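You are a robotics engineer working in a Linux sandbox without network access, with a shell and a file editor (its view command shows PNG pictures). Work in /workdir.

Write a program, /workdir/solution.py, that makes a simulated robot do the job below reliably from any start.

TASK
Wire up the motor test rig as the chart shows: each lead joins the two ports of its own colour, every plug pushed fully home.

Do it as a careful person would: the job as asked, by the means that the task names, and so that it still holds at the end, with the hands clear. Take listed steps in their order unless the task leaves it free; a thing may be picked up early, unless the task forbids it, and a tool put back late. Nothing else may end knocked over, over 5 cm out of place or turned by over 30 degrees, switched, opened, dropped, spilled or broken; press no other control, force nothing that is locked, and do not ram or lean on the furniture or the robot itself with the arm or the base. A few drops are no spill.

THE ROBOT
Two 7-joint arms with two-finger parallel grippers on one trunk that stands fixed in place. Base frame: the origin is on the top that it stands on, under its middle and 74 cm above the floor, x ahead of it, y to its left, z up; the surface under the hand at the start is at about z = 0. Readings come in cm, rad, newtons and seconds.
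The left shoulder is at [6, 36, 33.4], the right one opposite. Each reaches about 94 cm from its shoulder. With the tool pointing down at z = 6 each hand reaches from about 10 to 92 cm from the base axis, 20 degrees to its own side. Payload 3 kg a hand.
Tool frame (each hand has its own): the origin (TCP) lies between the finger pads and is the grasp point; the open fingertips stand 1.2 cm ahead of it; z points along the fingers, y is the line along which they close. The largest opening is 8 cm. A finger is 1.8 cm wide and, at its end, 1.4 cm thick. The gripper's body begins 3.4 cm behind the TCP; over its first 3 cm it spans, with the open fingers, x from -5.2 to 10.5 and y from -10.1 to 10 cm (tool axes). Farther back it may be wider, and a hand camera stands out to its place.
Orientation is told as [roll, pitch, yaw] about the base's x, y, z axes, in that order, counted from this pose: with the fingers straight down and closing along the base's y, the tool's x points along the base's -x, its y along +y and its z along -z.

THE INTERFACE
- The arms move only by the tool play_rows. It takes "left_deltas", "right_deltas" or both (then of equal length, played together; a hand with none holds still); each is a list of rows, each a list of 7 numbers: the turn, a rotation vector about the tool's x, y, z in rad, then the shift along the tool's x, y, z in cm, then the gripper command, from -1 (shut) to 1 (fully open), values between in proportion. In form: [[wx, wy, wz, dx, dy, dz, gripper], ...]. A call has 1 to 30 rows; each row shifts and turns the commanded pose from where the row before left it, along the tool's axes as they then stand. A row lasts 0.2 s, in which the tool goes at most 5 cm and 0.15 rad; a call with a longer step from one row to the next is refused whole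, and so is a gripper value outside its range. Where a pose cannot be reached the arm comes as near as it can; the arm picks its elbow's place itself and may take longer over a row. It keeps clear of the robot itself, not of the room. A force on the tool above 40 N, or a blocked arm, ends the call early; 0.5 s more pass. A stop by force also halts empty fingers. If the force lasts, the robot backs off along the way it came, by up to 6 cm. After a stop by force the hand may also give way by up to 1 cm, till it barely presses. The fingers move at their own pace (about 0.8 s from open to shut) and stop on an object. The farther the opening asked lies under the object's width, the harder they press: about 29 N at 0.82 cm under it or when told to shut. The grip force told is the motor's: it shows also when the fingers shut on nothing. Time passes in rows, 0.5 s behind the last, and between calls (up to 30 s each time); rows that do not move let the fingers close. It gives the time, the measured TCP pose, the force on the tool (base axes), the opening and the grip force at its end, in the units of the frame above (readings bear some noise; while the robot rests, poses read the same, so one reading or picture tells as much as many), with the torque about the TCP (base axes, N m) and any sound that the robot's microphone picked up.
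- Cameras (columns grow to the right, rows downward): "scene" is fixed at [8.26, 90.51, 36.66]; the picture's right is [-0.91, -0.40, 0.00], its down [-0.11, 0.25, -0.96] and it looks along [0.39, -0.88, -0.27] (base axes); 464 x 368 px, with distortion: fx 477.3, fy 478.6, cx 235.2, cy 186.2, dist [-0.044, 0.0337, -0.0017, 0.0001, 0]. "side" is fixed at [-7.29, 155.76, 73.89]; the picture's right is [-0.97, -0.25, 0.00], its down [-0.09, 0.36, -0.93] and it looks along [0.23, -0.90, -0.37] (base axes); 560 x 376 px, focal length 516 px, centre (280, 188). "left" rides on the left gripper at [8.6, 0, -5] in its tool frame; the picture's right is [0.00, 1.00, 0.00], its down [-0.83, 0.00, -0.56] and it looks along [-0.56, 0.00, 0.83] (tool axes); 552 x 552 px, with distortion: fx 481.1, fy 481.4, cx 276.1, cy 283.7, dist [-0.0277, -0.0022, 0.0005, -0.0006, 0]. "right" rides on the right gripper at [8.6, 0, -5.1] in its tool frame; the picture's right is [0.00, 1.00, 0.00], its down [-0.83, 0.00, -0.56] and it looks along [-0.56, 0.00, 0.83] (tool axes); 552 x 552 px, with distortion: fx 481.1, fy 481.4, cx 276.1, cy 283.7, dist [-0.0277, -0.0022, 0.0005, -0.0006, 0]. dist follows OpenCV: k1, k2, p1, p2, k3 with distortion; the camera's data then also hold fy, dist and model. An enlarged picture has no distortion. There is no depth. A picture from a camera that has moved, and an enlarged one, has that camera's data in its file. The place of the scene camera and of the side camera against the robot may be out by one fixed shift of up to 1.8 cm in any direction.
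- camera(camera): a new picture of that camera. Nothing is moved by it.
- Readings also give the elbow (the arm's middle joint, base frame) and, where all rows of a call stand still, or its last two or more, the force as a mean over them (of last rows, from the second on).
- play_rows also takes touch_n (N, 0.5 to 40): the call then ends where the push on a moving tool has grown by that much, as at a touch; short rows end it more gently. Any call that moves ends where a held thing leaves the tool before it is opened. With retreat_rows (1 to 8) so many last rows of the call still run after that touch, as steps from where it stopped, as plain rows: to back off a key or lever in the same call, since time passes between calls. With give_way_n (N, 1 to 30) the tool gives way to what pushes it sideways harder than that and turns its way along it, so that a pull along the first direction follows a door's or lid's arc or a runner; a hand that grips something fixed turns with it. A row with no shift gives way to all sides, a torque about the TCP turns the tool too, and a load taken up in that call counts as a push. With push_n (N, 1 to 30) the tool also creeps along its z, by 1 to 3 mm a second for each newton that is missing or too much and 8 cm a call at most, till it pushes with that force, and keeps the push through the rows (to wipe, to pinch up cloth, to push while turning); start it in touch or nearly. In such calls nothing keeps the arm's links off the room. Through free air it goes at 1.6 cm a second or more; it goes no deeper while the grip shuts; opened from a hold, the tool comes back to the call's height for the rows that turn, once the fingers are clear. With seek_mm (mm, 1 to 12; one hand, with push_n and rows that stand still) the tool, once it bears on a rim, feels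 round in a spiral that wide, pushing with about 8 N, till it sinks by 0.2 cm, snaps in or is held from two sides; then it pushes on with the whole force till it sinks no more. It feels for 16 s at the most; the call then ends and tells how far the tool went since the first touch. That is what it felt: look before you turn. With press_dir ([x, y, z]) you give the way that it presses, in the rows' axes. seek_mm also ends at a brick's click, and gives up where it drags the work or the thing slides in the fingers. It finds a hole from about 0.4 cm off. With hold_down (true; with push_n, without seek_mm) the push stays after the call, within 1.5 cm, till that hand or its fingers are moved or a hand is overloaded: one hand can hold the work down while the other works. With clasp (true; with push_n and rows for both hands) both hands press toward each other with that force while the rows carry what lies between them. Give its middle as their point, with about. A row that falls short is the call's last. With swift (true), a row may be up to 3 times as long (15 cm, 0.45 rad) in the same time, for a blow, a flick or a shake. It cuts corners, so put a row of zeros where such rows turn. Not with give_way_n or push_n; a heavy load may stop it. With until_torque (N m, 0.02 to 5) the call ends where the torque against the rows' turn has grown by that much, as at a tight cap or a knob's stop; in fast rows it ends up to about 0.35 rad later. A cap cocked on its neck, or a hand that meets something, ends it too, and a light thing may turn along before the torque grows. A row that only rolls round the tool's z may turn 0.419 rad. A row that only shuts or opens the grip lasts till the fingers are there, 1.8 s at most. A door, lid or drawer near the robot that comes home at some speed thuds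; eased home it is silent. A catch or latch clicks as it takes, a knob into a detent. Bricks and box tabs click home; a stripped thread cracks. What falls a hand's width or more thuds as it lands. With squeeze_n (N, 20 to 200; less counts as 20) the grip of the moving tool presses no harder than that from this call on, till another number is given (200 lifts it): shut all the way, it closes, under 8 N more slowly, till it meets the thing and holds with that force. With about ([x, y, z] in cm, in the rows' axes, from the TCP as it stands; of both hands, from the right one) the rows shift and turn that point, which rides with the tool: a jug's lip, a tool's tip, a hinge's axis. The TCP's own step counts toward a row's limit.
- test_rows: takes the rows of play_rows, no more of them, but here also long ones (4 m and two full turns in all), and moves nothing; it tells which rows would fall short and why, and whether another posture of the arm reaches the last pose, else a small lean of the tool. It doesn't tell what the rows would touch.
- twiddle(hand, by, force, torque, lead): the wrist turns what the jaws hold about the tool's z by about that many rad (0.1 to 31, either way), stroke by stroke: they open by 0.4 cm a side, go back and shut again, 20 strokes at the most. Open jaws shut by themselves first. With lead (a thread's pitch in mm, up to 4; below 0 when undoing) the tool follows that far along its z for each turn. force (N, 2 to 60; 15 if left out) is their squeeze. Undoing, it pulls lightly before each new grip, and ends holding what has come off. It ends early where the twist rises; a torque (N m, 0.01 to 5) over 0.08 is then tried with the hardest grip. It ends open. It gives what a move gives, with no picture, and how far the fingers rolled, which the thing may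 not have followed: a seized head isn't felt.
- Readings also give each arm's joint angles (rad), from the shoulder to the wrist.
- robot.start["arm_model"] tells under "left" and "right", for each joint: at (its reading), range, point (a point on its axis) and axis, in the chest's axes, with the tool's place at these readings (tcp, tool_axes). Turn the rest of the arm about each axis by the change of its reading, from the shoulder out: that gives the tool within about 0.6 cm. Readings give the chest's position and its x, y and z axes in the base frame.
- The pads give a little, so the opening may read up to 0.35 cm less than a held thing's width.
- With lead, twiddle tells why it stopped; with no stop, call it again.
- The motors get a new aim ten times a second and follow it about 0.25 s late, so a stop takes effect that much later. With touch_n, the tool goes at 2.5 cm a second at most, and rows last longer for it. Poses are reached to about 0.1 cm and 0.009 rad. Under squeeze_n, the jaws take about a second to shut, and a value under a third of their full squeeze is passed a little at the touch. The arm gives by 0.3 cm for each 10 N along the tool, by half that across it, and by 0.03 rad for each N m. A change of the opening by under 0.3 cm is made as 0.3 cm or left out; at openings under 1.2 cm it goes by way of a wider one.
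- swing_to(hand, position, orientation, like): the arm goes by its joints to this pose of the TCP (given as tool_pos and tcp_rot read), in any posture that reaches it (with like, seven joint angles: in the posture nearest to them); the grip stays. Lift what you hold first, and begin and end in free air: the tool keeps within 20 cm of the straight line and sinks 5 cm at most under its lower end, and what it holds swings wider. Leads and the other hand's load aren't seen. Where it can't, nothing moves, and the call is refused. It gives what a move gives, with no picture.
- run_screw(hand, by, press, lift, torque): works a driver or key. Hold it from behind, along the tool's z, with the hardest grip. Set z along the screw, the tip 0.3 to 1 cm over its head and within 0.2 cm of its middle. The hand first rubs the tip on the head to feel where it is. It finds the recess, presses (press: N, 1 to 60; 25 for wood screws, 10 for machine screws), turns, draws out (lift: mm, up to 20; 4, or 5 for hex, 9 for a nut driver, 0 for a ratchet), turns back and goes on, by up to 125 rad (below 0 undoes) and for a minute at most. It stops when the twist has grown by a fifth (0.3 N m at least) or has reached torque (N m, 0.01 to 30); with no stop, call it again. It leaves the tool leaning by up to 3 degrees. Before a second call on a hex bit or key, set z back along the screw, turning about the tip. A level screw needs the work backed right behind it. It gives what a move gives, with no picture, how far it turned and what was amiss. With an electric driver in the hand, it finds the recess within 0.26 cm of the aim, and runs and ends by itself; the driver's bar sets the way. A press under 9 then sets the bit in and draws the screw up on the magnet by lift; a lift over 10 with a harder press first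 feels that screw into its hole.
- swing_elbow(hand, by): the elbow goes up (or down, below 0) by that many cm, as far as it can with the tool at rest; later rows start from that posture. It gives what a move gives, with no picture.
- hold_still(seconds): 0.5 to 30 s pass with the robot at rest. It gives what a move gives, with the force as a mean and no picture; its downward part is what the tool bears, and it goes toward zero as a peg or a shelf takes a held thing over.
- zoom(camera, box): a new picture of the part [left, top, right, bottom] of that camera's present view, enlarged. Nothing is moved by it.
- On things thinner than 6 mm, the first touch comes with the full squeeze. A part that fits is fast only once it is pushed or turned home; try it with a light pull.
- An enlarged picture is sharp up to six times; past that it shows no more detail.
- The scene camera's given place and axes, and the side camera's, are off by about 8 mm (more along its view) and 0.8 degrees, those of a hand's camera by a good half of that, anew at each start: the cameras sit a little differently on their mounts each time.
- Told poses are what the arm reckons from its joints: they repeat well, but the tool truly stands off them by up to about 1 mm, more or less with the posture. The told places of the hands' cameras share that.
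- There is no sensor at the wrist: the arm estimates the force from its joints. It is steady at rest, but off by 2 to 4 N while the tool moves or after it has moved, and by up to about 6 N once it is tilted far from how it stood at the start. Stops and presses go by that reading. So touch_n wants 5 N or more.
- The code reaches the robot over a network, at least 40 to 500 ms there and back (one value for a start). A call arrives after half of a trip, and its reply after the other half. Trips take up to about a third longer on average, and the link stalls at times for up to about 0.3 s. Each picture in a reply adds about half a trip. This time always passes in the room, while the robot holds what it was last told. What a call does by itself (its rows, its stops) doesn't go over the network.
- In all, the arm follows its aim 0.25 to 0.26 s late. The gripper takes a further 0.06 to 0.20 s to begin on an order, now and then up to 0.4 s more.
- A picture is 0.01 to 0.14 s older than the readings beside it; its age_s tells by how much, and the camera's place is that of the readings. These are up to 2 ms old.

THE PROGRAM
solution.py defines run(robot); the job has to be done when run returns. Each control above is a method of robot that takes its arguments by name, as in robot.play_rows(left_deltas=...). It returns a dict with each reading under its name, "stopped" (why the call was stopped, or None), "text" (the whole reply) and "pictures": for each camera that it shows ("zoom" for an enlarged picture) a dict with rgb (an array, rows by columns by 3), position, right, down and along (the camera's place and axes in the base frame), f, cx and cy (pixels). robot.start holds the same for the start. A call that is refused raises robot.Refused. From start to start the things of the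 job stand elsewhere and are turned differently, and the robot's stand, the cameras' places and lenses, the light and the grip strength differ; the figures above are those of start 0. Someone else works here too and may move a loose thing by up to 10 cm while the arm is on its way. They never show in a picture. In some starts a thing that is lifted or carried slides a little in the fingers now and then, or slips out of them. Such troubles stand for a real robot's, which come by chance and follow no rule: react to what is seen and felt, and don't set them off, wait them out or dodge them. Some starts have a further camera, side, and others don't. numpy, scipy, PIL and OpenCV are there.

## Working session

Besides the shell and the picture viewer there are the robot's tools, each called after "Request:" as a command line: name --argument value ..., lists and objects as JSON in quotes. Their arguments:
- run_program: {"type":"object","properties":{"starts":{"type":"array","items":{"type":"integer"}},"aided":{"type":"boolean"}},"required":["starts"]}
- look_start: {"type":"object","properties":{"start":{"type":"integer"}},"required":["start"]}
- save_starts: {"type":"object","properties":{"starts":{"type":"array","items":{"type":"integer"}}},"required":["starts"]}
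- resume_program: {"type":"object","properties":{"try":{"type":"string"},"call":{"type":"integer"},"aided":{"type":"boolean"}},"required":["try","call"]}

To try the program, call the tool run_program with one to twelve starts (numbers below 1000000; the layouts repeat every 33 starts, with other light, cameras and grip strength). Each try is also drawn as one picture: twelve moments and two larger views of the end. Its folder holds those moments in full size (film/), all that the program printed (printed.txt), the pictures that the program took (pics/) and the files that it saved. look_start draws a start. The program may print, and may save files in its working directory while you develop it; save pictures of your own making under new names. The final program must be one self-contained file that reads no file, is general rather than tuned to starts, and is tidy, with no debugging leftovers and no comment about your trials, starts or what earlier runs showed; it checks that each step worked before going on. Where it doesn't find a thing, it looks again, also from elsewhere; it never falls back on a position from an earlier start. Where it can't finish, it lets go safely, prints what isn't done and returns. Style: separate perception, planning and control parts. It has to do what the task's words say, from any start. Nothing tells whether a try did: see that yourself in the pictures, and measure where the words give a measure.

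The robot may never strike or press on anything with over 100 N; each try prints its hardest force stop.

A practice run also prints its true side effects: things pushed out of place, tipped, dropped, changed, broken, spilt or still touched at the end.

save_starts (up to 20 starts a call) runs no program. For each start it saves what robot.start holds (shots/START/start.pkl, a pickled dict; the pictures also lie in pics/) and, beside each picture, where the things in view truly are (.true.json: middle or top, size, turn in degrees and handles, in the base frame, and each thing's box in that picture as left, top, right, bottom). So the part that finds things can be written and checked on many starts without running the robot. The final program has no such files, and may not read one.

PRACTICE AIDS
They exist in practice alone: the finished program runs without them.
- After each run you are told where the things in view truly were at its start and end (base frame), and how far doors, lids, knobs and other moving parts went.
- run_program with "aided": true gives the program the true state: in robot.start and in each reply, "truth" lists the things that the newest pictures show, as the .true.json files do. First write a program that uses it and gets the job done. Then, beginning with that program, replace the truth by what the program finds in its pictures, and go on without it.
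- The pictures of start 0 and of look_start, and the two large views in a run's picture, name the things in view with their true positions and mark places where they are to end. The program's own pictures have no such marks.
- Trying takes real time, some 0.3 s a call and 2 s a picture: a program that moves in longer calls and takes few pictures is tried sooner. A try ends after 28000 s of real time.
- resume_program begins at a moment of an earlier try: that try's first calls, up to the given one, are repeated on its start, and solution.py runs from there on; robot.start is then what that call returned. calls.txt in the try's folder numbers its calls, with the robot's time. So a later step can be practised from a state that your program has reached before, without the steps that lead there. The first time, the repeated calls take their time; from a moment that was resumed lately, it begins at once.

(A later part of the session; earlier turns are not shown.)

```bash
cd /workdir && cat src/c_vision.py src/d1_rig.py src/d2_colours.py
```

```text
# =============================================================================
# Perception
# =============================================================================

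class View:
    """A picture with its camera. mount corrects the told place of a hand's camera, and
    balls (centres, radii) are parts of the robot that may be in the way."""

    def __init__(self, picture, mount=np.eye(4), balls=((), ()), palette=None):
        axes = np.column_stack([picture["right"], picture["down"], picture["along"]])
        self.told = make_pose(picture["position"], Rotation.from_matrix(axes).as_matrix())
        self.pose = self.told @ mount
        self.image = np.ascontiguousarray(picture["rgb"], np.float32)
        self.focal = np.array([picture["f"], picture.get("fy", picture["f"])])
        self.centre = np.array([picture["cx"], picture["cy"]])
        self.dist = picture.get("dist", (0, 0, 0, 0, 0))
        self.depth = self.ball_depths(self.local(np.reshape(balls[0], (-1, 3))), np.array(balls[1]))
        self.depth[:2] = self.depth[-2:] = self.depth[:, :2] = self.depth[:, -2:] = 0
        self.shares = palette.shares(self.image) if palette else {}

    @property
    def place(self):
        return self.pose[:3, 3]

    def local(self, points):
        return (np.asarray(points, float) - self.place) @ self.pose[:3, :3]

    def ball_depths(self, centres, radii):
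        """For each pixel, the depth of the nearest ball that covers it."""
        size = self.image.shape[1::-1]
        pixels = np.stack(np.meshgrid(*(np.arange(1.5, n, 4) for n in size)), -1)
        rays = unit(np.dstack([(pixels - self.centre) / self.focal, np.ones(pixels.shape[:2])]))
        along = rays @ centres.T
        covered = (along > 0) & (along ** 2 > (centres ** 2).sum(1) - radii ** 2)
        depths = np.min(np.where(covered, centres[:, 2], 1e3), -1, initial=1e3)
        return cv2.resize(np.float32(depths), size, interpolation=cv2.INTER_NEAREST)

    def scale(self, point):
        """Pixels to the cm at the point."""
        return self.focal[0] / max(self.local(point)[2], 1)

    def project(self, points):
        local = self.local(points)
        depth = np.maximum(local[..., 2], 1e-3)
        x, y = local[..., 0] / depth, local[..., 1] / depth
        k1, k2, p1, p2, k3 = self.dist
        r2 = np.minimum(x * x + y * y, 1.5)
        radial = 1 + r2 * (k1 + r2 * (k2 + r2 * k3))
        bent = np.stack([x * radial + 2 * p1 * x * y + p2 * (r2 + 2 * x * x),
                         y * radial + 2 * p2 * x * y + p1 * (r2 + 2 * y * y)], -1)
        return np.clip(bent * self.focal + self.centre, -1e4, 1e4)

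    def shows(self, points):
        """Whether the points lie in the picture, and not behind the robot."""
        depth = self.local(points)[..., 2]
        return (depth > 1) & (depth < self.sample(points, self.depth))

    def sample(self, points, image=None):
        """The picture's (or another image's) values where the points appear."""
        return lookup(self.image if image is None else image, self.project(points))


def lookup(image, pixels):
    places = np.asarray(pixels, np.float32).reshape(-1, 2)
    padded = np.resize(places, (len(places) // 512 + 1, 512, 2))
    values = cv2.remap(image, padded, None, cv2.INTER_LINEAR, borderMode=cv2.BORDER_REPLICATE)
    return values.reshape(-1, *image.shape[2:])[:len(places)].reshape(np.shape(pixels)[:-1] + image.shape[2:])


def ring(radius, count=40):
    return radius * np.array([flat(angle) for angle in np.arange(count) * 2 * np.pi / count])


def grid(low, high, step, height):
    """Points on a level plane; x grows with the rows and y with the columns."""
    x, y = np.meshgrid(*map(np.arange, low[:2], high[:2], np.broadcast_to(step, 2)), indexing="ij")
    return np.stack([x, y, np.full_like(x, height, float)], -1)
def find_rig(view):
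    """The rig's rough pose from the pattern of its ports, or None."""
    step, height = 0.1, PORT_PLACES[4, 2]
    points = grid(view.place - 30, view.place + 30, step, height)
    brightness = np.log(view.sample(points).max(-1) + 15)
    rims = np.zeros(brightness.shape, np.float32)
    for inner, outer in zip(ring((DISC_RADIUS - 0.13) / step, 16), ring((DISC_RADIUS + 0.2) / step, 16)):
        rims += np.clip(moved(brightness, inner) - moved(brightness, outer), -0.2, 0.35) / (16 * 0.35)
    rims = cv2.dilate(rims * view.shows(points), np.ones((7, 7)))[::2, ::2]
    score, pose = best_placing(rims, points[::2, ::2], PORT_PLACES, np.ones(len(PORTS)), np.arange(-180, 180, 2))
    return pose if score > 0.45 else None


def find_chart(floor):
    """The pose of the chart's foot, where the bare table ends in a straight edge, or None."""
    half = CHART_WIDTH / 2
    edge, beyond = np.linspace(1 - half, half - 1, 20), [s * (half + d) for s in (-1, 1) for d in (1, 2, 3, 4)]
    spots = [(-0.5, y, 0) for y in edge] + [(0.5, y, 0) for y in edge] + [(0.7, y, 0) for y in beyond]
    weights = np.r_[np.ones(20), -np.ones(20), np.ones(8)]
    bare = cv2.blur((2 * floor.shares["table"] - 1) * floor.seen, (2, 2))[::2, ::2]
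    score, pose = best_placing(bare, floor.points[::2, ::2], spots, weights, np.arange(-30, 31))
    return pose if score > 0.55 else None


def best_placing(image, points, spots, weights, degrees):
    """The score and the pose on the table at which the spots meet the image's highest weighted mean."""
    step, best = points[1, 0, 0] - points[0, 0, 0], (-np.inf, None)
    for pose in (turn("z", yaw * DEG) for yaw in degrees):
        score = sum(w * moved(image, spot / step) for w, spot in zip(weights, apply(pose, spots))) / len(weights)
        score = cv2.blur(score, (2, 2))
        if score.max() > best[0]:
            best = (score.max(), shifted(pose, points.reshape(-1, 3)[score.argmax()] * (1, 1, 0)))
    return best


def moved(image, by):
    """The image in which each pixel holds the value found `by` (rows, columns) away."""
    return cv2.warpAffine(image, np.float32([[1, 0, -by[1]], [0, 1, -by[0]]]), image.shape[::-1])


def locate_discs(view, places, reach):
    """The middles of the ports' discs, which lie off their places by about one common shift
    within reach; NaN where a disc is not seen."""
    brightness = cv2.GaussianBlur(view.image.max(-1), (0, 0), 0.7)

    def snap(middles, reach, step):
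        shifts = grid((-reach, -reach), (reach, reach), step, 0).reshape(-1, 1, 1, 3)
        inner, outer = (view.sample(shifts + middles[:, None] + ring(DISC_RADIUS + d, 12), brightness)
                        for d in (-0.12, 0.15))
        return middles + shifts[np.clip(np.log((inner + 15) / (outer + 15)), -0.2, 0.3).sum((1, 2)).argmax(), 0]

    rays, radii = ring(1.0), DISC_RADIUS + np.linspace(-0.16, 0.16, 33)
    terms = np.column_stack([rays[:, :2], np.ones(len(rays))])
    discs = []
    for place in snap(places, reach, 0.13):
        place = snap(place[None], 0.42, 0.07)[0]
        for _ in range(2):
            drop = -np.gradient(view.sample(place + rays[:, None] * radii[:, None], brightness), axis=1)
            drop = np.maximum(drop - 0.5 * drop.max(1, keepdims=True), 0) + 1e-9
            fit, misses = robust_fit(terms, drop @ radii / drop.sum(1), 0.015)
            place = place + (*fit[:2], 0)
        good = np.mean(np.abs(misses) < 0.035) > 0.7 and view.shows(place + 1.2 * rays).all()
        discs.append(place if good else np.full(3, np.nan))
    return np.array(discs)


def robust_fit(terms, values, scale):
    """Linear least squares that heeds outliers little: the factors and what is left over."""
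    weights = np.ones(len(values))
    for widening in (8, 4, 2, 1, 1, 1):
        factors = np.linalg.lstsq(terms * weights[:, None], values * weights, rcond=None)[0]
        misses = values - terms @ factors
        weights = (1 + (misses / (scale * widening)) ** 2) ** -0.5
    return factors, misses


def calibrate(views, rig):
    """The camera's mount and the rig's pose that fit the ports in all views of one hand."""
    spread = np.array([0.5, 0.5, 0.5, 0.012, 0.012, 0.012, 2, 2, 0.05, 1e-3, 1e-3, 0.05])
    values = np.zeros(12)

    def places(x):
        for view in views:
            view.pose = view.told @ small_pose(x[:6])
        return apply(rig @ small_pose(x[6:]), PORT_PLACES)

    def misfit(x):
        ports = places(x)
        errors = [view.project(ports[seen]) - pixels for view, (seen, pixels) in zip(views, sightings)]
        return np.r_[np.concatenate(errors).ravel() / 3, x / spread]

    for reach in (2.6, 0.26):
        ports, sightings = places(values), []
        for view in views:
            discs = locate_discs(view, ports, reach)
            seen = np.isfinite(discs[:, 0])
            seen &= seen.sum() >= 5
            sightings.append((seen, view.project(discs[seen])))
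        if sum(seen.any() for seen, _ in sightings) < 3:
            raise Trouble("too few ports were seen")
        fit = least_squares(misfit, values, x_scale=spread, loss="soft_l1", f_scale=0.7)
        values = fit.x
    places(values)
    return small_pose(values[:6]), rig @ small_pose(values[6:])
def chroma(rgb):
    """log(R/G) and log(B/G), which shade and brightness leave nearly alone."""
    logs = np.log(rgb + 8)
    return logs[..., ::2] - logs[..., 1:2]


def lightness(rgb):
    return np.log(rgb + 8).mean(-1)


def soft_step(x):
    return 0.5 + 0.5 * np.tanh(x)


class Palette:
    """How one camera shows colours, gauged on the rig's grey plate and on the table around it."""

    HUES = {"red": (0.89, -0.11), "orange": (0.53, -0.71), "yellow": (0.09, -0.94), "blue": (-0.32, 0.68)}

    def __init__(self, view, rig):
        plate = view.sample(apply(rig, grid((-10, -10), (-6, 0), 0.5, RIG_PLATE[1][2]).reshape(-1, 3)))
        around = apply(rig, grid((-24, -20), (5, 26), 0.7, 0).reshape(-1, 3))
        table = view.sample(around[view.shows(around) & (box_distance(apply(inverse(rig), around), *RIG_PLATE) > 1)])
        self.grey = np.median(chroma(plate), 0)
        self.tints = {"grey": np.zeros(2), "table": np.median(chroma(table), 0) - self.grey, **self.HUES}
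        self.level = np.median(lightness(table))

    def port_colour(self, view, place):
        face = np.median(view.sample(place + ring(0.62)), 0)
        name = min(["grey", *self.HUES], key=lambda name: length(chroma(face) - self.grey - self.tints[name]))
        if name == "grey":
            return "white" if lightness(face) > self.level else "black"
        return name

    def shares(self, image):
        """For each colour, how far each pixel has it (0 to 1)."""
        image = cv2.GaussianBlur(image, (0, 0), 0.7)
        tint = chroma(image) - self.grey.astype(np.float32)
        clipped = soft_step((image - 245) / 5)
        fits = {}
        for name, centre in self.tints.items():
            strength = np.clip(tint @ unit(centre) / length(centre), 0.7, 1.5) if name in self.HUES else np.float32(1)
            misses = tint - strength[..., None] * np.float32(centre)
            misses[..., 0] *= 1 - clipped[..., 0] * (misses[..., 0] < 0)
            misses[..., 1] *= 1 - 0.4 * clipped[..., 1] * (misses[..., 1] > 0)
            fits[name] = 1 / (0.006 + (misses ** 2).sum(-1, dtype=np.float32)) ** 2
        total = sum(fits.values())
        shares = {name: fit / total for name, fit in fits.items()}
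        light = lightness(image) - self.level
        nearby = [cv2.GaussianBlur(cv2.resize(a, (24, 24), interpolation=cv2.INTER_AREA), (0, 0), 1.5)
                  for a in (light * shares["table"], shares["table"] + 0.03)]
        light -= cv2.resize(nearby[0] / nearby[1], light.shape[::-1])
        shares["white"] = shares["grey"] * soft_step((light + 0.05) / 0.25)
        dark = shares["table"] * soft_step((-0.55 - light) / 0.15)
        shares["black"] = shares["grey"] * soft_step((-0.3 - light) / 0.25) + dark
        shares["table"] -= dark
        shares["brass"] = shares["yellow"] + shares["orange"]
        return {name: np.float32(share) for name, share in shares.items()}


class Floor:
    """A map of the colours on the table, as they were last seen."""

    STEP = 0.2

    def __init__(self):
        self.points = grid((-6, -54), (70, 50), self.STEP, 0.2)
        self.seen = np.zeros(self.points.shape[:2], np.float32)
        self.shares = {name: 0 * self.seen for name in ("table", *COLOURS)}

    def take_in(self, view, room):
        shown = view.shows(self.points)
        points = self.points[shown]
        self.seen[shown] = 1
        beyond_rig = room.rig_distance(points) > 0.6
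        for name, share in self.shares.items():
            share[shown] = view.sample(points, view.shares[name]) * (beyond_rig | (name not in ("black", "white")))

    def forget(self, colour):
        self.shares[colour][:] = 0

    def cover(self):
        """Maps of what the leads cover, and of what their plugs do."""
        leads = sum(self.shares[colour] for colour in COLOURS)
        return leads, cv2.morphologyEx(leads, cv2.MORPH_OPEN, np.ones((3, 3)))

    def crowding(self, colour):
        """A map of how near the other leads lie (0 to 1); what was never seen counts half."""
        leads = np.float32(sum(self.shares[name] for name in COLOURS if name != colour) > 0.55)
        leads = cv2.morphologyEx(leads, cv2.MORPH_OPEN, np.ones((2, 1))) + cv2.morphologyEx(
            leads, cv2.MORPH_OPEN, np.ones((1, 2)))
        gaps = self.STEP * cv2.distanceTransform(np.uint8(leads == 0), cv2.DIST_L2, 3)
        return np.maximum(np.clip((3.5 - gaps) / 2, 0, 1), 0.5 - 0.5 * self.seen)

    def strands(self, colour):
        """Places where a lead runs straight for a while, and the angle at which it runs."""
        share, yaws = self.shares[colour], np.arange(0, 180, 10) * DEG
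        places = self.points[(share > 0.6) & (cv2.blur(share, (2, 2)) > 0.5)]
        strip = grid((-1.2, -0.9), (1.21, 0.91), 0.3, 0)
        profiles = np.array([self.sample(places[:, None, None] + apply(turn("z", yaw), strip), share).mean(1)
                             for yaw in yaws]).reshape(len(yaws), len(places), strip.shape[1])
        scores = profiles @ np.array([-1, -0.2, 0.1, 1, 0.1, -0.2, -1])
        strands = []
        for i in np.argsort(-scores.max(0)):
            if scores[:, i].max() > 0.6 and all(length(places[i] - place) > 1.2 for place, _ in strands):
                strands.append((places[i], yaws[scores[:, i].argmax()]))
        return strands

    def sample(self, points, image):
        return lookup(image, (points - self.points[0, 0])[..., 1::-1] / self.STEP)

    def curl(self, shape, plug):
        """The level direction, square to a lying plug, in which the rest of its lead lies."""
        ahead = unit(plug[:3, 2] * (1, 1, 0))
        aside = np.cross(UP, ahead)
        spots = grid((-13, 1.2), (0, 6), 0.2, 0).reshape(-1, 3)
        sides = [self.sample(plug[:3, 3] + spots[:, :1] * ahead + side * spots[:, 1:2] * aside,
                             self.shares[shape.colour]).mean() for side in (1, -1)]
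        return aside if sides[0] > sides[1] else -aside
```

```bash
cd /workdir && cat src/d3_plugs.py && cat dev/x_dev.py dev/x_t1.py dev/b.sh dev/env.py dev/st.py
```

```text
def lying_poses(middles, yaws, shape, slopes=0.0):
    """Plug poses with the body's middle at these places; the pin points along the yaw."""
    yaws, slopes = np.broadcast_arrays(yaws, slopes)
    poses = np.tile(np.eye(4), (len(yaws), 1, 1))
    poses[:, :3, :3] = Rotation.from_euler("yz", np.column_stack([-90 * DEG - slopes, yaws + np.pi])).as_matrix()
    poses[:, :3, 3] = middles + shape.middle * poses[:, :3, 2]
    return poses


def plug_scores(view, shape, poses):
    """How much the picture looks like a plug at each pose (1 at best), and how much of it is in view."""
    tips, axes = poses[:, None, :3, 3], poses[:, None, :3, 2]
    across = unit(np.cross(axes, tips - view.place))

    def share(colour, stations, widths, peak=False):
        aside = np.array([side * w for w in widths for side in (-1, 1)])[:, None]
        points = (tips - np.reshape(stations, (-1, 1)) * axes)[:, :, None] + aside * across[:, None]
        seen = view.shows(points)
        values = view.sample(points, view.shares[colour]) * seen
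        if peak:
            return values.max(2).mean(1)
        return values.sum((1, 2)) / (seen.sum((1, 2)) + 0.5)

    colour, r = shape.colour, shape.radius
    stations = np.linspace(shape.pin + 0.2, shape.shoulder - 0.15, 5)
    body = share(colour, stations, (0.12, r - 0.17))
    pin = share(shape.pin_colour, np.linspace(0.15, shape.pin - 0.3, 3), (0.1,), peak=True)
    cable = share(colour, shape.end + np.array([0.1, 0.8, 1.2]), (0.08, 0.3), peak=True)
    flanks = share(colour, stations, (r + 0.22, r + 0.45))
    ends = share(colour, (shape.pin - 0.7, shape.pin - 0.4, shape.neck + 0.15, shape.end), (r,))
    ahead = share(colour, (-0.4, -0.8), (0.08, 0.3), peak=True)
    score = body * (0.62 + 0.2 * pin + 0.18 * cable) - 0.7 * flanks - 0.35 * ends - 0.12 * ahead
    return score, view.shows(tips - stations[:, None] * axes).mean(1)


def polish(score, start, spread, random, rounds=5, count=120):
    """Climb from start to the values that score best, by ever narrower random trials."""
    best = np.array(start, float)
    for narrowing in 0.55 ** np.arange(rounds):
        trials = best + np.vstack([0 * best, random.normal(0, narrowing, (count, len(best))) * spread])
        scores = score(trials)
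        best = trials[scores.argmax()]
    return best, scores.max()


def find_plugs(view, shape, room, least=0.5):
    """(score, pose) of the plugs of one colour that lie in view, the best first."""
    points = grid(view.place - 32, view.place + 32, 0.2, 0)
    points[..., 2] = room.floor_height(points) + shape.radius
    share = view.sample(points, view.shares[shape.colour]) * view.shows(points)
    blobs = cv2.GaussianBlur(share, (0, 0), 1.5) - cv2.GaussianBlur(share, (0, 0), 6)
    ridge = (blobs > 0.25) & (blobs > cv2.dilate(blobs, np.ones((3, 3))) - 0.04)
    middles = points[ridge][np.argsort(-blobs[ridge])]
    middles = middles[room.in_sight(middles, view.place)][:1000]
    yaws = np.arange(0, 360, 15) * DEG
    scores = np.array([plug_scores(view, shape, lying_poses(middles, np.full(len(middles), yaw), shape))[0]
                       for yaw in yaws]).reshape(len(yaws), -1) if len(middles) else np.zeros((1, 1))
    random, found = np.random.default_rng(0), []
    while scores.max() > 0.6 * least and len(found) < 6:
        yaw, index = np.unravel_index(scores.argmax(), scores.shape)
        middle = middles[index]
        scores[:, length(middles - middle) < 1.0] = 0

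        def poses(x):
            return lying_poses(middle + x[:, :3], x[:, 3], shape)

        x, score = max((polish(lambda x: np.prod(plug_scores(view, shape, poses(x)), 0),
                               (0, 0, 0, yaws[yaw] + half), (0.2, 0.2, 0, 0.1), random) for half in (0, np.pi)),
                       key=lambda result: result[1])
        found.append((score, poses(x[None])[0]))
    return distinct([(score, pose) for score, pose in found if score > least], shape)


def distinct(found, shape):
    """The best of each cluster of (score, pose), the best first."""
    kept = []
    for score, pose in sorted(found, key=lambda plug: -plug[0]):
        if all(length(shape.centre(pose) - shape.centre(near)) > 1.1 for _, near in kept):
            kept.append((score, pose))
    return kept


def outline(view, pose, corners, spacing=0.08):
    """Points (in the plug's frame) on the outline of a convex part, with the outline's outward normals."""
    pixels = view.project(apply(pose, corners))
    hull = cv2.convexHull(np.float32(pixels), returnPoints=False)[:, 0]
    hull = np.r_[hull, hull[0]]
    sides = np.diff(pixels[hull], axis=0)
    way = np.r_[0, np.cumsum(length(sides))]
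    marks = np.arange(0, way[-1], spacing * view.scale(pose[:3, 3]))
    normals = unit(sides[np.searchsorted(way, marks, "right") - 1, ::-1] * (1, -1))
    return np.column_stack([np.interp(marks, way, corners[hull, i]) for i in range(3)]), normals


def plug_edges(view, shape, pose, bladed):
    """For each of the plug's parts: the points of its outline, their normals, and whether it is the blade."""
    def turned(*rings):
        return np.concatenate([ring(radius, 8 if bladed else 32) - behind * UP for behind, radius in rings])

    def before(behind, corners):
        points, normals = outline(view, pose, corners)
        return points[-points[:, 2] < behind], normals[-points[:, 2] < behind], False

    face, eye = (shape.pin, shape.radius), apply(inverse(pose), view.place)
    yield before(shape.neck - 0.05, turned(face, (shape.shoulder, shape.radius), (shape.neck, 0.25)))
    if unit(eye)[2] > 0.25:
        yield before(shape.neck, turned(face))
    if not shape.keyed:
        yield before(shape.pin - 0.35, turned((0.05, 0.13), (0.2, 0.2), (shape.pin, 0.2)))
    elif bladed:
        for corners in blade_faces(shape, eye):
            points, normals = outline(view, pose, corners, 0.05)
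            to_face = (shape.pin + points[:, 2:]) / (points[:, 2:] - eye[2])
            hidden = length((points + to_face * (eye - points))[:, :2]) < shape.radius + 0.05
            free = ~(hidden & (eye[2] < -shape.pin)) & (points[:, 2] > 0.08 - shape.pin)
            yield points[free], normals[free], True


def blade_faces(shape, eye):
    """The corners of those faces of a blade that are well seen from a place in the plug's frame."""
    signs, middle = np.array(list(itertools.product((-1, 1), repeat=3))), -shape.pin / 2 * UP
    corners = middle + signs * (BLADE_WIDTH, BLADE_THICKNESS, shape.pin) / 2
    return [corners[signs[:, axis] * facing > 0] for axis, facing in enumerate(unit(eye - middle))
            if abs(facing) > 0.05 and (axis < 2 or facing > 0)]


def edge_strengths(view, pixels, width, from_dark):
    """How clearly the colour changes, or turns lighter, at each of the pixels, which run in rows (0 to 1)."""
    profiles = np.pad(np.log(lookup(view.image, pixels) + 8), ((0, 0), (width, width), (0, 0)), "edge")
    sums = np.cumsum(profiles, 1)
    steps = (sums[:, 2 * width:] + sums[:, :-2 * width] - 2 * sums[:, width:-width]) / (0.55 * width)
    return np.tanh(length(np.maximum(steps, 0) if from_dark else steps))


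def edge_terms(view, shape, pose, reach, freedoms):
    """For points on the plug's outline: how a small move of the plug shifts them outward, their normals,
    and how far out the picture has the edge (cm; NaN where it has none)."""
    scale, offsets, rows = view.scale(shape.centre(pose)), np.linspace(-1, 1, 41) * (reach + 0.06), []
    spacing = offsets[1] - offsets[0]
    for points, normals, is_blade in plug_edges(view, shape, pose, freedoms == 6):
        shown = view.shows(apply(pose, points))
        points, normals = points[shown], normals[shown]
        pixels = view.project(apply(pose, points))
        steps = edge_strengths(view, pixels[:, None] + normals[:, None] * offsets[:, None] * scale,
                               max(int((0.07 if freedoms == 6 else 0.11) / spacing), 3), is_blade)
        at = np.clip((steps - 0.2 * np.abs(offsets) / reach).argmax(1), 1, len(offsets) - 2)
        before, peak, after = (np.take_along_axis(steps, at[:, None] + d, 1)[:, 0] for d in (-1, 0, 1))
        fraction = np.clip((before - after) / np.minimum(2 * (before + after - 2 * peak), -1e-6), -0.5, 0.5)
        found = np.where(peak > 0.35, offsets[at] + (fraction + 0.5) * spacing, np.nan)
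        moves = [view.project(apply(pose @ shape.nudge(0.01 * axis), points)) - pixels for axis in np.eye(freedoms)]
        rows.append(((np.array(moves) * normals).sum(-1).T / (0.01 * scale), normals, found))
    return [np.concatenate(column) for column in zip(*rows)]


def fit_outline(views, doubts, shape, guess, spread, first=0.0, reaches=(0.45, 0.35, 0.22, 0.15, 0.12)):
    """Lay the plug's outline on the pictures. doubts tells by how much each view may be shifted (cm), and
    spread by how much the guess may be off (as in PlugShape.nudge; a sixth value brings in the blade).
    Gives the pose and, for each view, by how much the outline's points miss their edges."""
    count = len(spread)
    values = np.r_[first + np.zeros(count), np.zeros(3 * len(views))]
    spread = np.r_[spread, np.ravel([(doubt, doubt, 0.03) for doubt in doubts])]
    for reach in reaches:
        terms, misses, pose = [], [], guess @ shape.nudge(values[:count])
        for view, at in zip(views, itertools.count(count, 3)):
            slide = values[at:at + 2] @ view.pose[:3, :2].T
            moves, normals, found = edge_terms(view, shape, shifted(pose, slide), reach, count)
            terms.append(np.pad(moves, ((0, 0), (0, 3 * len(views)))))
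            terms[-1][:, at:at + 3] = np.column_stack([normals, np.ones(len(normals))])
            misses.append(found - values[at + 2])
        valid = np.isfinite(np.concatenate(misses))
        all_terms, all_misses = np.concatenate(terms)[valid], np.concatenate(misses)[valid]
        change = np.zeros(len(values))
        for noise in reach * np.array([1, 0.5, 0.3, 0.2, 0.15]):
            weights = 1 / (0.05 ** 2 * (1 + ((all_misses - all_terms @ change) / noise) ** 2))
            change = np.linalg.solve(all_terms.T * weights @ all_terms + np.diag(spread ** -2.0),
                                     all_terms.T * weights @ all_misses - values / spread ** 2)
        values += change
    misses = [np.nan_to_num(miss - term @ change, nan=1) for term, miss in zip(terms, misses)]
    return guess @ shape.nudge(values[:count]), misses


def fit_plug(*arguments):
    """Like fit_outline, but gives for each view the share of the outline that fits."""
    pose, misses = fit_outline(*arguments)
    return pose, [np.sum(np.abs(miss) < 0.045) / (len(miss) + 10) for miss in misses]


def fit_blade(views, doubts, shape, guess, spread):
    """The pose of a plug with a blade, whose roll may be any, and the share of its outline that fits."""
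    def fitted(start, *steps):
        mix = (inverse(start) @ guess)[:3, :3] ** 2
        turned = np.sqrt(np.r_[mix @ np.square(spread[:3]), mix[:2, :2] @ np.square(spread[3:]), 0.05])
        pose, misses = fit_outline(views, doubts, shape, start, turned, *steps)
        hits = np.exp(-(np.concatenate(misses) / 0.025) ** 2)
        return -np.sum(hits - 0.2), pose, hits.mean()

    _, rough, _ = ranked(fitted(guess @ turn("z", roll)) for roll in np.arange(-90, 90, 15) * DEG)[0]
    return ranked(fitted(rough @ turn("z", roll), 0.0, (0.08, 0.06, 0.04))
                  for roll in np.arange(-45, 46, 5) * DEG)[0][1:]


def squared(hold):
    """The hold turned about the plug's axis till the plug's y lies along the tool's."""
    return hold @ turn("z", np.arctan2(-hold[1, 0], hold[1, 1]))


def track_plug(view, doubt, shape, hold, spread):
    """Like fit_plug in one view, for a held plug, which may have slid; all is in the tool's frame."""
    guess = squared(hold)

    def score(trials):
        poses = np.array([guess @ shape.nudge(values) for values in trials])
        return plug_scores(view, shape, poses)[0] - 0.01 * ((trials / spread) ** 2).sum(1)

    rough, _ = polish(score, np.zeros(5), np.array(spread), np.random.default_rng(0), count=250)
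    near, far = (fit_plug([view], [doubt], shape, guess, spread, first) for first in (0.0, rough))
    pose, (fit,) = far if far[1][0] > near[1][0] + 0.1 else near
    return pose @ inverse(guess) @ hold, fit


def track_blade(views, shape, hold):
    """Like fit_blade, for a held plug; of the two rolls that look alike, it keeps to the hold's."""
    seen, fit = fit_blade(views, [0.02] * len(views), shape, squared(hold), (0.25, 0.15, 0.25, 0.03, 0.15))
    return seen @ turn("z", np.pi * (seen[:3, 0] @ hold[:3, 0] < 0)), fit


def locate_resting_plug(views, shape, guess, room):
    """A plug's pose from a view from above and others from the side, and the share of its outline
    that fits. Unless they show otherwise, it lies flat."""
    middle, yaw = shape.centre(guess), np.arctan2(guess[1, 2], guess[0, 2])
    ray, doubts = views[0].place - middle, [1e-3] + [0.05] * (len(views) - 1)
    rises, slopes = grid((-0.6, -48 * DEG), (3.5, 49 * DEG), (0.15, 6 * DEG), 0).reshape(-1, 3).T[:2]
    options = []
    for pointing in (yaw, yaw + np.pi):
        poses = lying_poses(middle + rises[:, None] * ray / ray[2], pointing, shape, slopes)
        scores = sum(plug_scores(view, shape, poses)[0] for view in views) - 0.05 * (np.abs(rises) + np.abs(slopes))
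        free, fits = fit_plug(views, doubts, shape, poses[scores.argmax()], (0.3, 0.3, 0.4, 0.15, 0.15))
        centre = shape.centre(free)
        rest = room.floor_height(centre) + shape.radius
        level = lying_poses((*centre[:2], rest), [np.arctan2(free[1, 2], free[0, 2])], shape)[0]
        level, level_fits = fit_plug(views, doubts, shape, level, (0.04, 0.4, 0.4, 0.1, 0.02))
        raised = (abs(free[2, 2]) > 0.08 or centre[2] > rest + 0.2) and sum(fits) > sum(level_fits) + 0.08
        pose, fits = (free, fits) if raised else (level, level_fits)
        likeness = sum(plug_scores(view, shape, pose[None])[0][0] for view in views)
        options.append((sum(fits) + likeness, pose, np.mean(fits)))
    return max(options, key=lambda option: option[0])[1:]


def resting_roll(views, shape, plug):
    """By how much a lying plug has to be turned about its axis to have its blade as the views show it."""
    seen, _ = fit_blade(views, [1e-3] + [0.05] * (len(views) - 1), shape, plug, (0.05, 0.05, 0.05, 0.02, 0.02))
    return np.arctan2(seen[:3, 0] @ plug[:3, 1], seen[:3, 0] @ plug[:3, 0])
import pickle,time,traceback,functools
np.set_printoptions(precision=2,suppress=True,linewidth=200)
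class Dev:
    F=None; n=0; robot=None; fits=[]; job=None; truth=None; depth=0; quiet=False; states=[]
def note(*a): print(*a,file=Dev.F); Dev.F.flush()
class Spy:
    def __init__(s,r): s.r=r; s.start=r.start; s.Refused=r.Refused
    def __getattr__(s,name):
        def f(**k):
            Dev.n+=1
            try: r=getattr(s.r,name)(**k)
            except s.Refused as e: note(f'   #{Dev.n} {name} REFUSED',str(e)[:300]); raise
            if 'truth' in r and r['truth']: Dev.truth=r['truth']
            if 'stopped' in r and 'left_tool_pos' in r:
                h=k.get('hand') or ('left' if 'left_deltas' in k else 'right')
                extra=[l for l in r['text'].splitlines() if l.startswith('heard') or 'short' in l or 'slid' in l]
                o={a:b for a,b in k.items() if a not in('hand','left_deltas','right_deltas','position','orientation','like','press_dir','about')}
                if not Dev.quiet or r['stopped']: note(f'   #{Dev.n} t{r["t"]:.0f} {name[:4]} {h[0]}',np.array(r[h+'_tool_pos']),np.round(np.array(r[h+'_tcp_rot'])/DEG).astype(int),'w',r[h+'_grip_width'],'F',np.array(r[h+'_ft_force']).round(0),o or '',(r['stopped'] or '').split('; the commanded')[0].split('hand): ')[-1],' '.join(extra)[:300])
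            else: note(f'   #{Dev.n} {name}',k)
            return r
        return f
def brief(a):
    if isinstance(a,PlugShape): return a.colour
    if isinstance(a,Errand): return f'{a.shape.colour}>{a.port}'
    if isinstance(a,Load): return f'curl{a.curl}'
    if isinstance(a,(str,int,np.integer)): return str(a)
    return '.'
def trace(cls,name):
    f=getattr(cls,name)
    @functools.wraps(f)
    def g(self,*a,**k):
        note(f'> {name}',*map(brief,a),'cpu',round(time.process_time()))
        return f(self,*a,**k)
    setattr(cls,name,g)
def pack(v):
    ok,b=cv2.imencode('.jpg',v.image.astype(np.uint8)[:,:,::-1],[cv2.IMWRITE_JPEG_QUALITY,97,cv2.IMWRITE_JPEG_SAMPLING_FACTOR,cv2.IMWRITE_JPEG_SAMPLING_FACTOR_444])
    return dict(jpg=b,pose=v.pose,focal=v.focal,centre=v.centre,dist=v.dist,**v.dev)
_vi=View.__init__
def _vinit(s,picture,mount=np.eye(4),balls=((),()),palette=None,*a,**k):
    _vi(s,picture,mount,balls,palette,*a,**k); s.dev=dict(balls=balls,palette=palette and dict(vars(palette)),n=Dev.n,truth=Dev.truth,tools=Dev.job and {h:(Dev.job.hands.pose(h),Dev.job.hands.width(h)) for h in HANDS})
View.__init__=_vinit
def logged(kind,views,shape,guess,pose,fit,**more):
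    d=inverse(guess)@pose; c=apply(pose,(0,0,-shape.end/2))
    T=[t for t in (Dev.truth or []) if t['name']==shape.colour+' plug']
    t=min(T,key=lambda t:length(c-t['centre'])) if T else None
    held=kind in('hold','blade'); t=None if kind not in('rest','near') else t
    note('   fit',len(Dev.fits),kind,shape.colour,*(('tip',pose[:3,3],'tilt',np.round(pose[:2,2]/DEG),'abs',round((np.arctan2(pose[1,0],pose[0,0])/DEG+90)%180-90)) if held else (c,'slope',round(np.arcsin(pose[2,2])/DEG))),'moved',shape.centre(d)+shape.middle*UP,d[:2,2],'roll',round(np.arctan2(d[1,0],d[0,0])/DEG),'fit',np.round(fit,2),*(('| err',c-t['centre'],t['tilt']) if t and length(c-t['centre'])<4 else ()))
    Dev.fits.append(dict(kind=kind,views=[pack(v) for v in views],colour=shape.colour,guess=guess,pose=pose,fits=fit,n=Dev.n,**more))
def caller(): return traceback.extract_stack()[-3].name
_fit,_track,_rest,_blade=fit_plug,track_plug,locate_resting_plug,track_blade
def fit_plug(views,doubts,shape,guess,spread,*a):
    r=_fit(views,doubts,shape,guess,spread,*a)
    if caller()=='pick_up': logged('near',views,shape,guess,*r)
    return r
def track_plug(view,doubt,shape,hold,spread):
    r=_track(view,doubt,shape,hold,spread); logged('over' if caller()=='hand_over' else 'hold',[view],shape,hold,*r); return r
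def locate_resting_plug(views,shape,guess,room):
    r=_rest(views,shape,guess,room); logged('rest',views,shape,guess,*r); return r
def track_blade(V,shape,hold):
    r=_blade(V,shape,hold); logged('blade',V,shape,hold,*r); return r
_tap=Job.tap
def _ltap(s,hand,plug):
    Dev.quiet=True
    try: r=_tap(s,hand,plug)
    finally: Dev.quiet=False
    m=min((shifted(seated_pose(s.room.rig,p,PlugShape('white')),.92*UP) for p in (8,9)),key=lambda m:length((m-r)[:3,3])); d=inverse(m)@r; e=inverse(m)@plug
    note(f'   #{Dev.n} tap want',e[:2,3],'got',d[:3,3],'tw',round((np.arctan2(d[1,0],d[0,0])/DEG+90)%180-90),'F',np.round(s.hands.reading[hand+'_ft_force']),'snap'*s.hands.heard('snap')); return r
Job.tap=_ltap
_ld=Job.lay_down
def _lld(s,hand,errand,ways):
    w=_ld(s,hand,errand,ways); c=w.pose[:3,:3]@s.loads[hand].curl; note('   curl',round(np.arctan2(c[1],c[0])/DEG)%360); return w
Job.lay_down=_lld
_up=Planner.useful_picks
def _lup(s,errand,plug,curl):
    r=_up(s,errand,plug,curl)
    if not r:
        note('   no useful pick; picks:',len(s.picks(errand.shape,plug)),'state',len(Dev.states))
        Dev.states.append(dict(colour=errand.shape.colour,port=errand.port,anchor_port=errand.anchor_port,plug=plug,curl=curl,room=pickle.dumps(vars(s.room)),seen=s.floor.seen.astype(np.float16),shares={k:v.astype(np.float16) for k,v in s.floor.shares.items()},mishaps=s.mishaps))
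    return r
Planner.useful_picks=_lup
for _n in [n for n in vars(Job) if n not in('__init__','go','go_to_any','rest','look_at','wired','errand','grasp','hover','take_up','let_go','tap','look_from_side','go_over_port','ROUNDS','ATTEMPTS') and not n.startswith('__') and callable(getattr(Job,n)) and not isinstance(vars(Job)[n],staticmethod)]: trace(Job,_n)
def dev_run(robot,body):
    Dev.F=open('log.txt','w')
    try:
        Dev.job=Job(Spy(robot)); body(Dev.job)
    except Exception as e:
        traceback.print_exc(file=Dev.F); print('EXC',str(e)[:100])
    pickle.dump((Dev.job.rigs,[pack(v) for v in getattr(Dev.job,'port_views',[])],dict(Dev.job.room.seated)),open('ports.pkl','wb'))
    pickle.dump(Dev.states,open('states.pkl','wb'))
    pickle.dump(Dev.fits,open('fits.pkl','wb')); Dev.F.close()

_print=print; Dev.msgs=[]
def print(*a,**k):
    if 'file' in k: return _print(*a,**k)
    m=' '.join(map(str,a)); note('TROUBLE',m); Dev.msgs.append(f'#{Dev.n} '+m.replace(' lead:',':').replace('the ','').split('; commanded')[0][:70])
def run(robot):
    def body(job):
        job.ROUNDS=1; job.ATTEMPTS=4; job.wire_up()
    dev_run(robot,body)
    _print(len(Dev.job.room.seated),'cpu',round(time.process_time()),' / '.join(Dev.msgs)[:900])
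#!/bin/bash
cd /workdir; python3 dev/build.py dev/x_dev.py dev/${1:-x_t1}.py; python3 -c "import ast;ast.parse(open('solution.py').read())"
import sys,glob,pickle,json,time
for _p in sorted(glob.glob('/workdir/src/*.py')): exec(compile(open(_p).read(),_p,'exec'))
np.set_printoptions(precision=2,suppress=True,linewidth=170)
def start(k): return pickle.load(open(f'/workdir/shots/{k}/start.pkl','rb'))
def loadpic(path):
    c=json.load(open(path[:-4]+'.json')); c['rgb']=cv2.imread(path)[:,:,::-1].copy(); return c
def survey(k):
    return pickle.load(open(sorted(glob.glob(f'/workdir/runs/*_start{k}/survey.pkl'))[-1],'rb'))
def save(ims,cols,path='/workdir/dev/a.png',scale=1):
    h=max(i.shape[0] for i in ims); w=max(i.shape[1] for i in ims); out=[]
    for i in ims:
        if i.ndim==2: i=np.dstack([i]*3)
        o=np.zeros((h+2,w+2,3),np.uint8); o[:i.shape[0],:i.shape[1]]=np.clip(i,0,255); out.append(o)
    while len(out)%cols: out.append(out[0]*0)
    a=np.vstack([np.hstack(out[i:i+cols]) for i in range(0,len(out),cols)])
    cv2.imwrite(path,cv2.resize(a,None,fx=scale,fy=scale,interpolation=cv2.INTER_AREA)[:,:,::-1])
def own_balls(tool,opening):
    b=finger_balls(opening); return apply(tool,b[:,:3]),b[:,3]+0.15
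CAL=pickle.load(open('/workdir/dev/cal.pkl','rb'))
def views_of(k,tags=('over',)):
    L=survey(k); P={h:Palette(View(p,CAL[k][h][0],own_balls(T,8)),CAL[k][h][1]) for t,h,p,_,T in L if t=='mid'}
    return [View(p,CAL[k][h][0],own_balls(T,8),P[h]) for t,h,p,_,T in L if t in tags]
def true_plugs(k):
    T={}
    for l in survey(k):
        for t in l[3]:
            if t['name'].endswith('plug'): T[(t['name'],tuple(t['centre']))]=t
    return list(T.values())

def room_of(k,V=None):
    room=Room(); room.rig=CAL[k]['left'][1]; F=Floor()
    for v in (V or views_of(k))[::-1]: F.take_in(v,room)
    room.chart=find_chart(F); return room,F
def draw_plug(im,v,sh,pose,S=1,col=(255,0,255)):
    for rings in ([(sh.pin,sh.radius),(sh.shoulder,sh.radius),(sh.neck,.25)],[(0.05,.13),(.2,.2),(sh.pin,.2)]):
        p,_=outline(v,pose,np.concatenate([ring(r,32)-b*UP for b,r in rings])); u=(v.project(apply(pose,p))+.5)*S-.5
        for x in u: cv2.circle(im,np.round(x).astype(int).tolist(),1,col,-1)
def unpack(d):
    P=None
    if d['palette']: P=Palette.__new__(Palette); P.__dict__.update(d['palette'])
    R=d['pose']; pic=dict(rgb=cv2.imdecode(d['jpg'],1)[:,:,::-1],position=R[:3,3],right=R[:3,0],down=R[:3,1],along=R[:3,2],f=d['focal'][0],fy=d['focal'][1],cx=d['centre'][0],cy=d['centre'][1],dist=d['dist'])
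    return View(pic,np.eye(4),d['balls'],P)
def rundir(x=None):
    import os
    L=sorted(glob.glob(f'/workdir/runs/*_start{x}' if x is not None and '_' not in str(x) else f'/workdir/runs/{x or "*"}'),key=os.path.getmtime); return L[-1]
def fits_of(x=None): return pickle.load(open(rundir(x)+'/fits.pkl','rb'))
def picmap(d):
    import os,re
    P=sorted((p for p in glob.glob(d+'/pics/*.png') if not os.path.basename(p).startswith('000_')),key=lambda p:int(os.path.basename(p).split('_')[0]))
    N=[int(m[1]) for l in open(d+'/log.txt') if (m:=re.match(r'\s+#(\d+) (camera|zoom)',l)) and 'REFUSED' not in l]
    return dict(zip(N,P[len(P)-len(N):]))
exec(open('/workdir/dev/env.py').read())
def load_state(x,i):
    S=pickle.load(open(rundir(x)+'/states.pkl','rb'))[i]; room=Room(); room.__dict__.update(pickle.loads(S['room'])); F=Floor(); F.seen=np.float32(S['seen']); F.shares={k:np.float32(v) for k,v in S['shares'].items()}
    P=Planner(start(int(rundir(x).split('start')[-1])%33),room,F); P.mishaps=S['mishaps']; return S,P,PlugShape(S['colour'])
if __name__=='__main__' and sys.argv[0].endswith('st.py'):
  for x in sys.argv[1:]:
    for i in range(len(pickle.load(open(rundir(x)+'/states.pkl','rb')))):
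        S,P,sh=load_state(x,i); plug=S['plug']; t=time.process_time()
        picks=P.picks(sh,plug); e=P.errand(sh,S['port'],S['anchor_port']); u=P.useful_picks(e,plug,S['curl'])
        G=[P.front_grasp(sh,plug,f,0) for f in (0,np.pi)]
        print(x,i,sh.colour,S['anchor_port'],sh.centre(plug),'dir',round(np.arctan2(plug[1,2],plug[0,2])/DEG),'slope',round(np.arcsin(plug[2,2])/DEG),'clear',[g is not None and round(P.hand_clearance(P.room.distance,g[None],2)[0],1) for g in G],'picks',len(picks),'useful',[(p.hand[0],np.round(np.array(p.way)/DEG).tolist(),round(p.cost,1)) for p in u[:2]],f'{time.process_time()-t:.0f}s')
```

```bash
cd /workdir && ls dev/ && cat dev/x_e7.py && cat dev/pr.py dev/t.py && ls runs | tail -20
```

```text
a.png
aft.py
b.png
b.sh
ba0.pkl
ba0.py
bak
base.py
bias.py
bl.py
build.py
c0.txt
c1.txt
cache
cache.py
cal.pkl
calres.pkl
cam.py
col.pkl
env.py
f.py
g.py
kin.py
kin0.py
l.sh
last.sh
lay.py
lib1.py
lib2.py
m.py
m0.png
m1.png
m2.png
maps.py
mont.py
n.py
ng.py
p.py
pr.py
q.py
routes0.pkl
routes1.pkl
sim.py
sims.sh
sims.txt
st.py
t.py
t1.py
t10.py
t11.py
t12.py
t13.py
t14.py
t15.py
t16.py
t17.py
t18.py
t19.py
t2.py
t20.py
t21.py
t22.py
t23.py
t24.py
t25.py
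t26.py
t27.py
t28.py
t29.py
t3.py
t30.py
t31.py
t32.py
t33.py
t34.py
t35.py
t36.py
t37.py
t4.py
t5.py
t6.py
t7.py
t8.py
t9.py
truths.py
x_dev.py
x_e1.py
x_e2.py
x_e3.py
x_e4.py
x_e5.py
x_e6.py
x_e7.py
x_e8.py
x_film.py
x_pop.py
x_survey.py
x_t1.py
x_t2.py
x_t3.py
np.set_printoptions(suppress=True)
def run(robot):
    H=Hands(robot); H.opening['right']=0; T=tool_pose((39.85,7.10,5.45),-120*DEG)
    def show(t): print(t,H.reading['right_tool_pos'],np.round(H.reading['right_ft_force']),H.width('right'),'snap'*H.heard('snap'),(H.reading['stopped'] or '')[:40]); return H.heard('snap')
    def reset():
        H.call('play_rows',right_deltas=[[0,0,0,0,0,0,-1]]*2,push_n=3,seek_mm=1) if 0 else None
        H.opening['right']=0; H.play('right',straight(H.pose('right'),shifted(H.pose('right'),2.2*UP),.3)); H.play('right',straight(H.pose('right'),shifted(T,1.5*UP),.3))
        H.touch('right',shifted(H.pose('right'),-3*UP)); H.fingers('right',1.7); H.play('right',straight(H.pose('right'),T,.3)); H.fingers('right',0)
    def rows(R,**k): H.call('play_rows',right_deltas=[[*r,0,0,0,H.opening['right']/4-1] for r in np.array(R).round(5).tolist()],about=[0,0,3.2],**k)
    H.fingers('right',1.7); H.slide('right',T,.3); H.fingers('right',0)
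    tw=[(0,0,.12)]*3+[(0,0,-.12)]*6+[(0,0,.12)]*3
    a=np.arange(0,13)*np.pi/6; c=np.c_[np.cos(a),np.sin(a),0*a]*3*DEG; wob=np.diff(np.vstack([[0,0,0],c,[0,0,0]]),axis=0)
    for name,R,k in (('twist',tw,dict(push_n=25)),('wobble',wob,dict(push_n=25)),('plain',[(0,0,0)]*12,dict(push_n=30)),('gwtwist',tw,dict(push_n=25,give_way_n=2)),('both',np.array(wob)+np.array(tw+[(0,0,0)]*2),dict(push_n=25))):
        for i in range(3):
            rows(R,**k)
            if show(f'{name}{i}'): break
        reset()
    H.fingers('right',1.7); H.shift('right',1.45*UP,.3); H.fingers('right',.7); show('neck')
    for i in range(2):
        rows([(0,0,0)]*12,push_n=30)
        if show('shoulder'): break
import sys,re,glob,os
for d in sorted(glob.glob(f'/workdir/runs/{sys.argv[1]}')):
    out=[];cur=None
    for l in open(d+'/log.txt'):
        if m:=re.search(r'fit \d+ hold \w+ tip \[(.*?)\] tilt \[\s*(-?\d+)',l): tip=float(m[1].split()[2]); tilt=m[2]
        if l.startswith('> push_pin_home'): w=l.split(); cur=[w[2][0]+' '+w[3]]; out.append(cur)
        if "'seek_mm': 4" in l:
            p,r=re.findall(r'\[(.*?)\]',l)[:2]; z=float(p.split()[2]); port=int(cur[0].split('>')[1]); top=2.96 if port>9 else 2.65
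            cur.append((f'y{r.split()[2]} ' if len(cur)==1 else '')+f't{tilt}:{z-tip-top+1.38:.2f}'+('*' if 'snap' in l.split('}')[1] else ''))
    print(os.path.basename(d),' | '.join(' '.join(c) for c in out if len(sys.argv)<3 or re.search(sys.argv[2],c[0]) or len(c)>2))
#!/usr/bin/env python3
# t.py RUN call [before] [after] : log lines around a call
import sys,re
run,call=sys.argv[1],int(sys.argv[2]); b=int(sys.argv[3]) if len(sys.argv)>3 else 15; a=int(sys.argv[4]) if len(sys.argv)>4 else 2
on=False
for l in open(f'/workdir/runs/{run}/log.txt'):
    m=re.match(r'\s+#(\d+) ',l)
    if m:
        n=int(m.group(1)); on=call-b<=n<=call+a
    if on:
        l=re.sub(r' cpu \d+','',l.rstrip()); l=l.replace("{'push_n': 30, 'seek_mm': 4}",'PRESS').replace('it sank and bears again, or is held from two sides','sank').replace('(the readings are from after the stop)','')
        l=re.sub(r"\{'camera': '(\w)\w+'.*",r'\1',l); l=re.sub(r'\s+',' ',l).replace('[ ','[')
        print(l[:170])
046_start4
046_start5
046_start8
046_start9
047_start3
048_start0
048_start2
048_start4
048_start5
048_start8
048_start9
049_start4
050_start4
051_start4
052_start0
052_start4
052_start8
053_start4
054_start4
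055_start4
```

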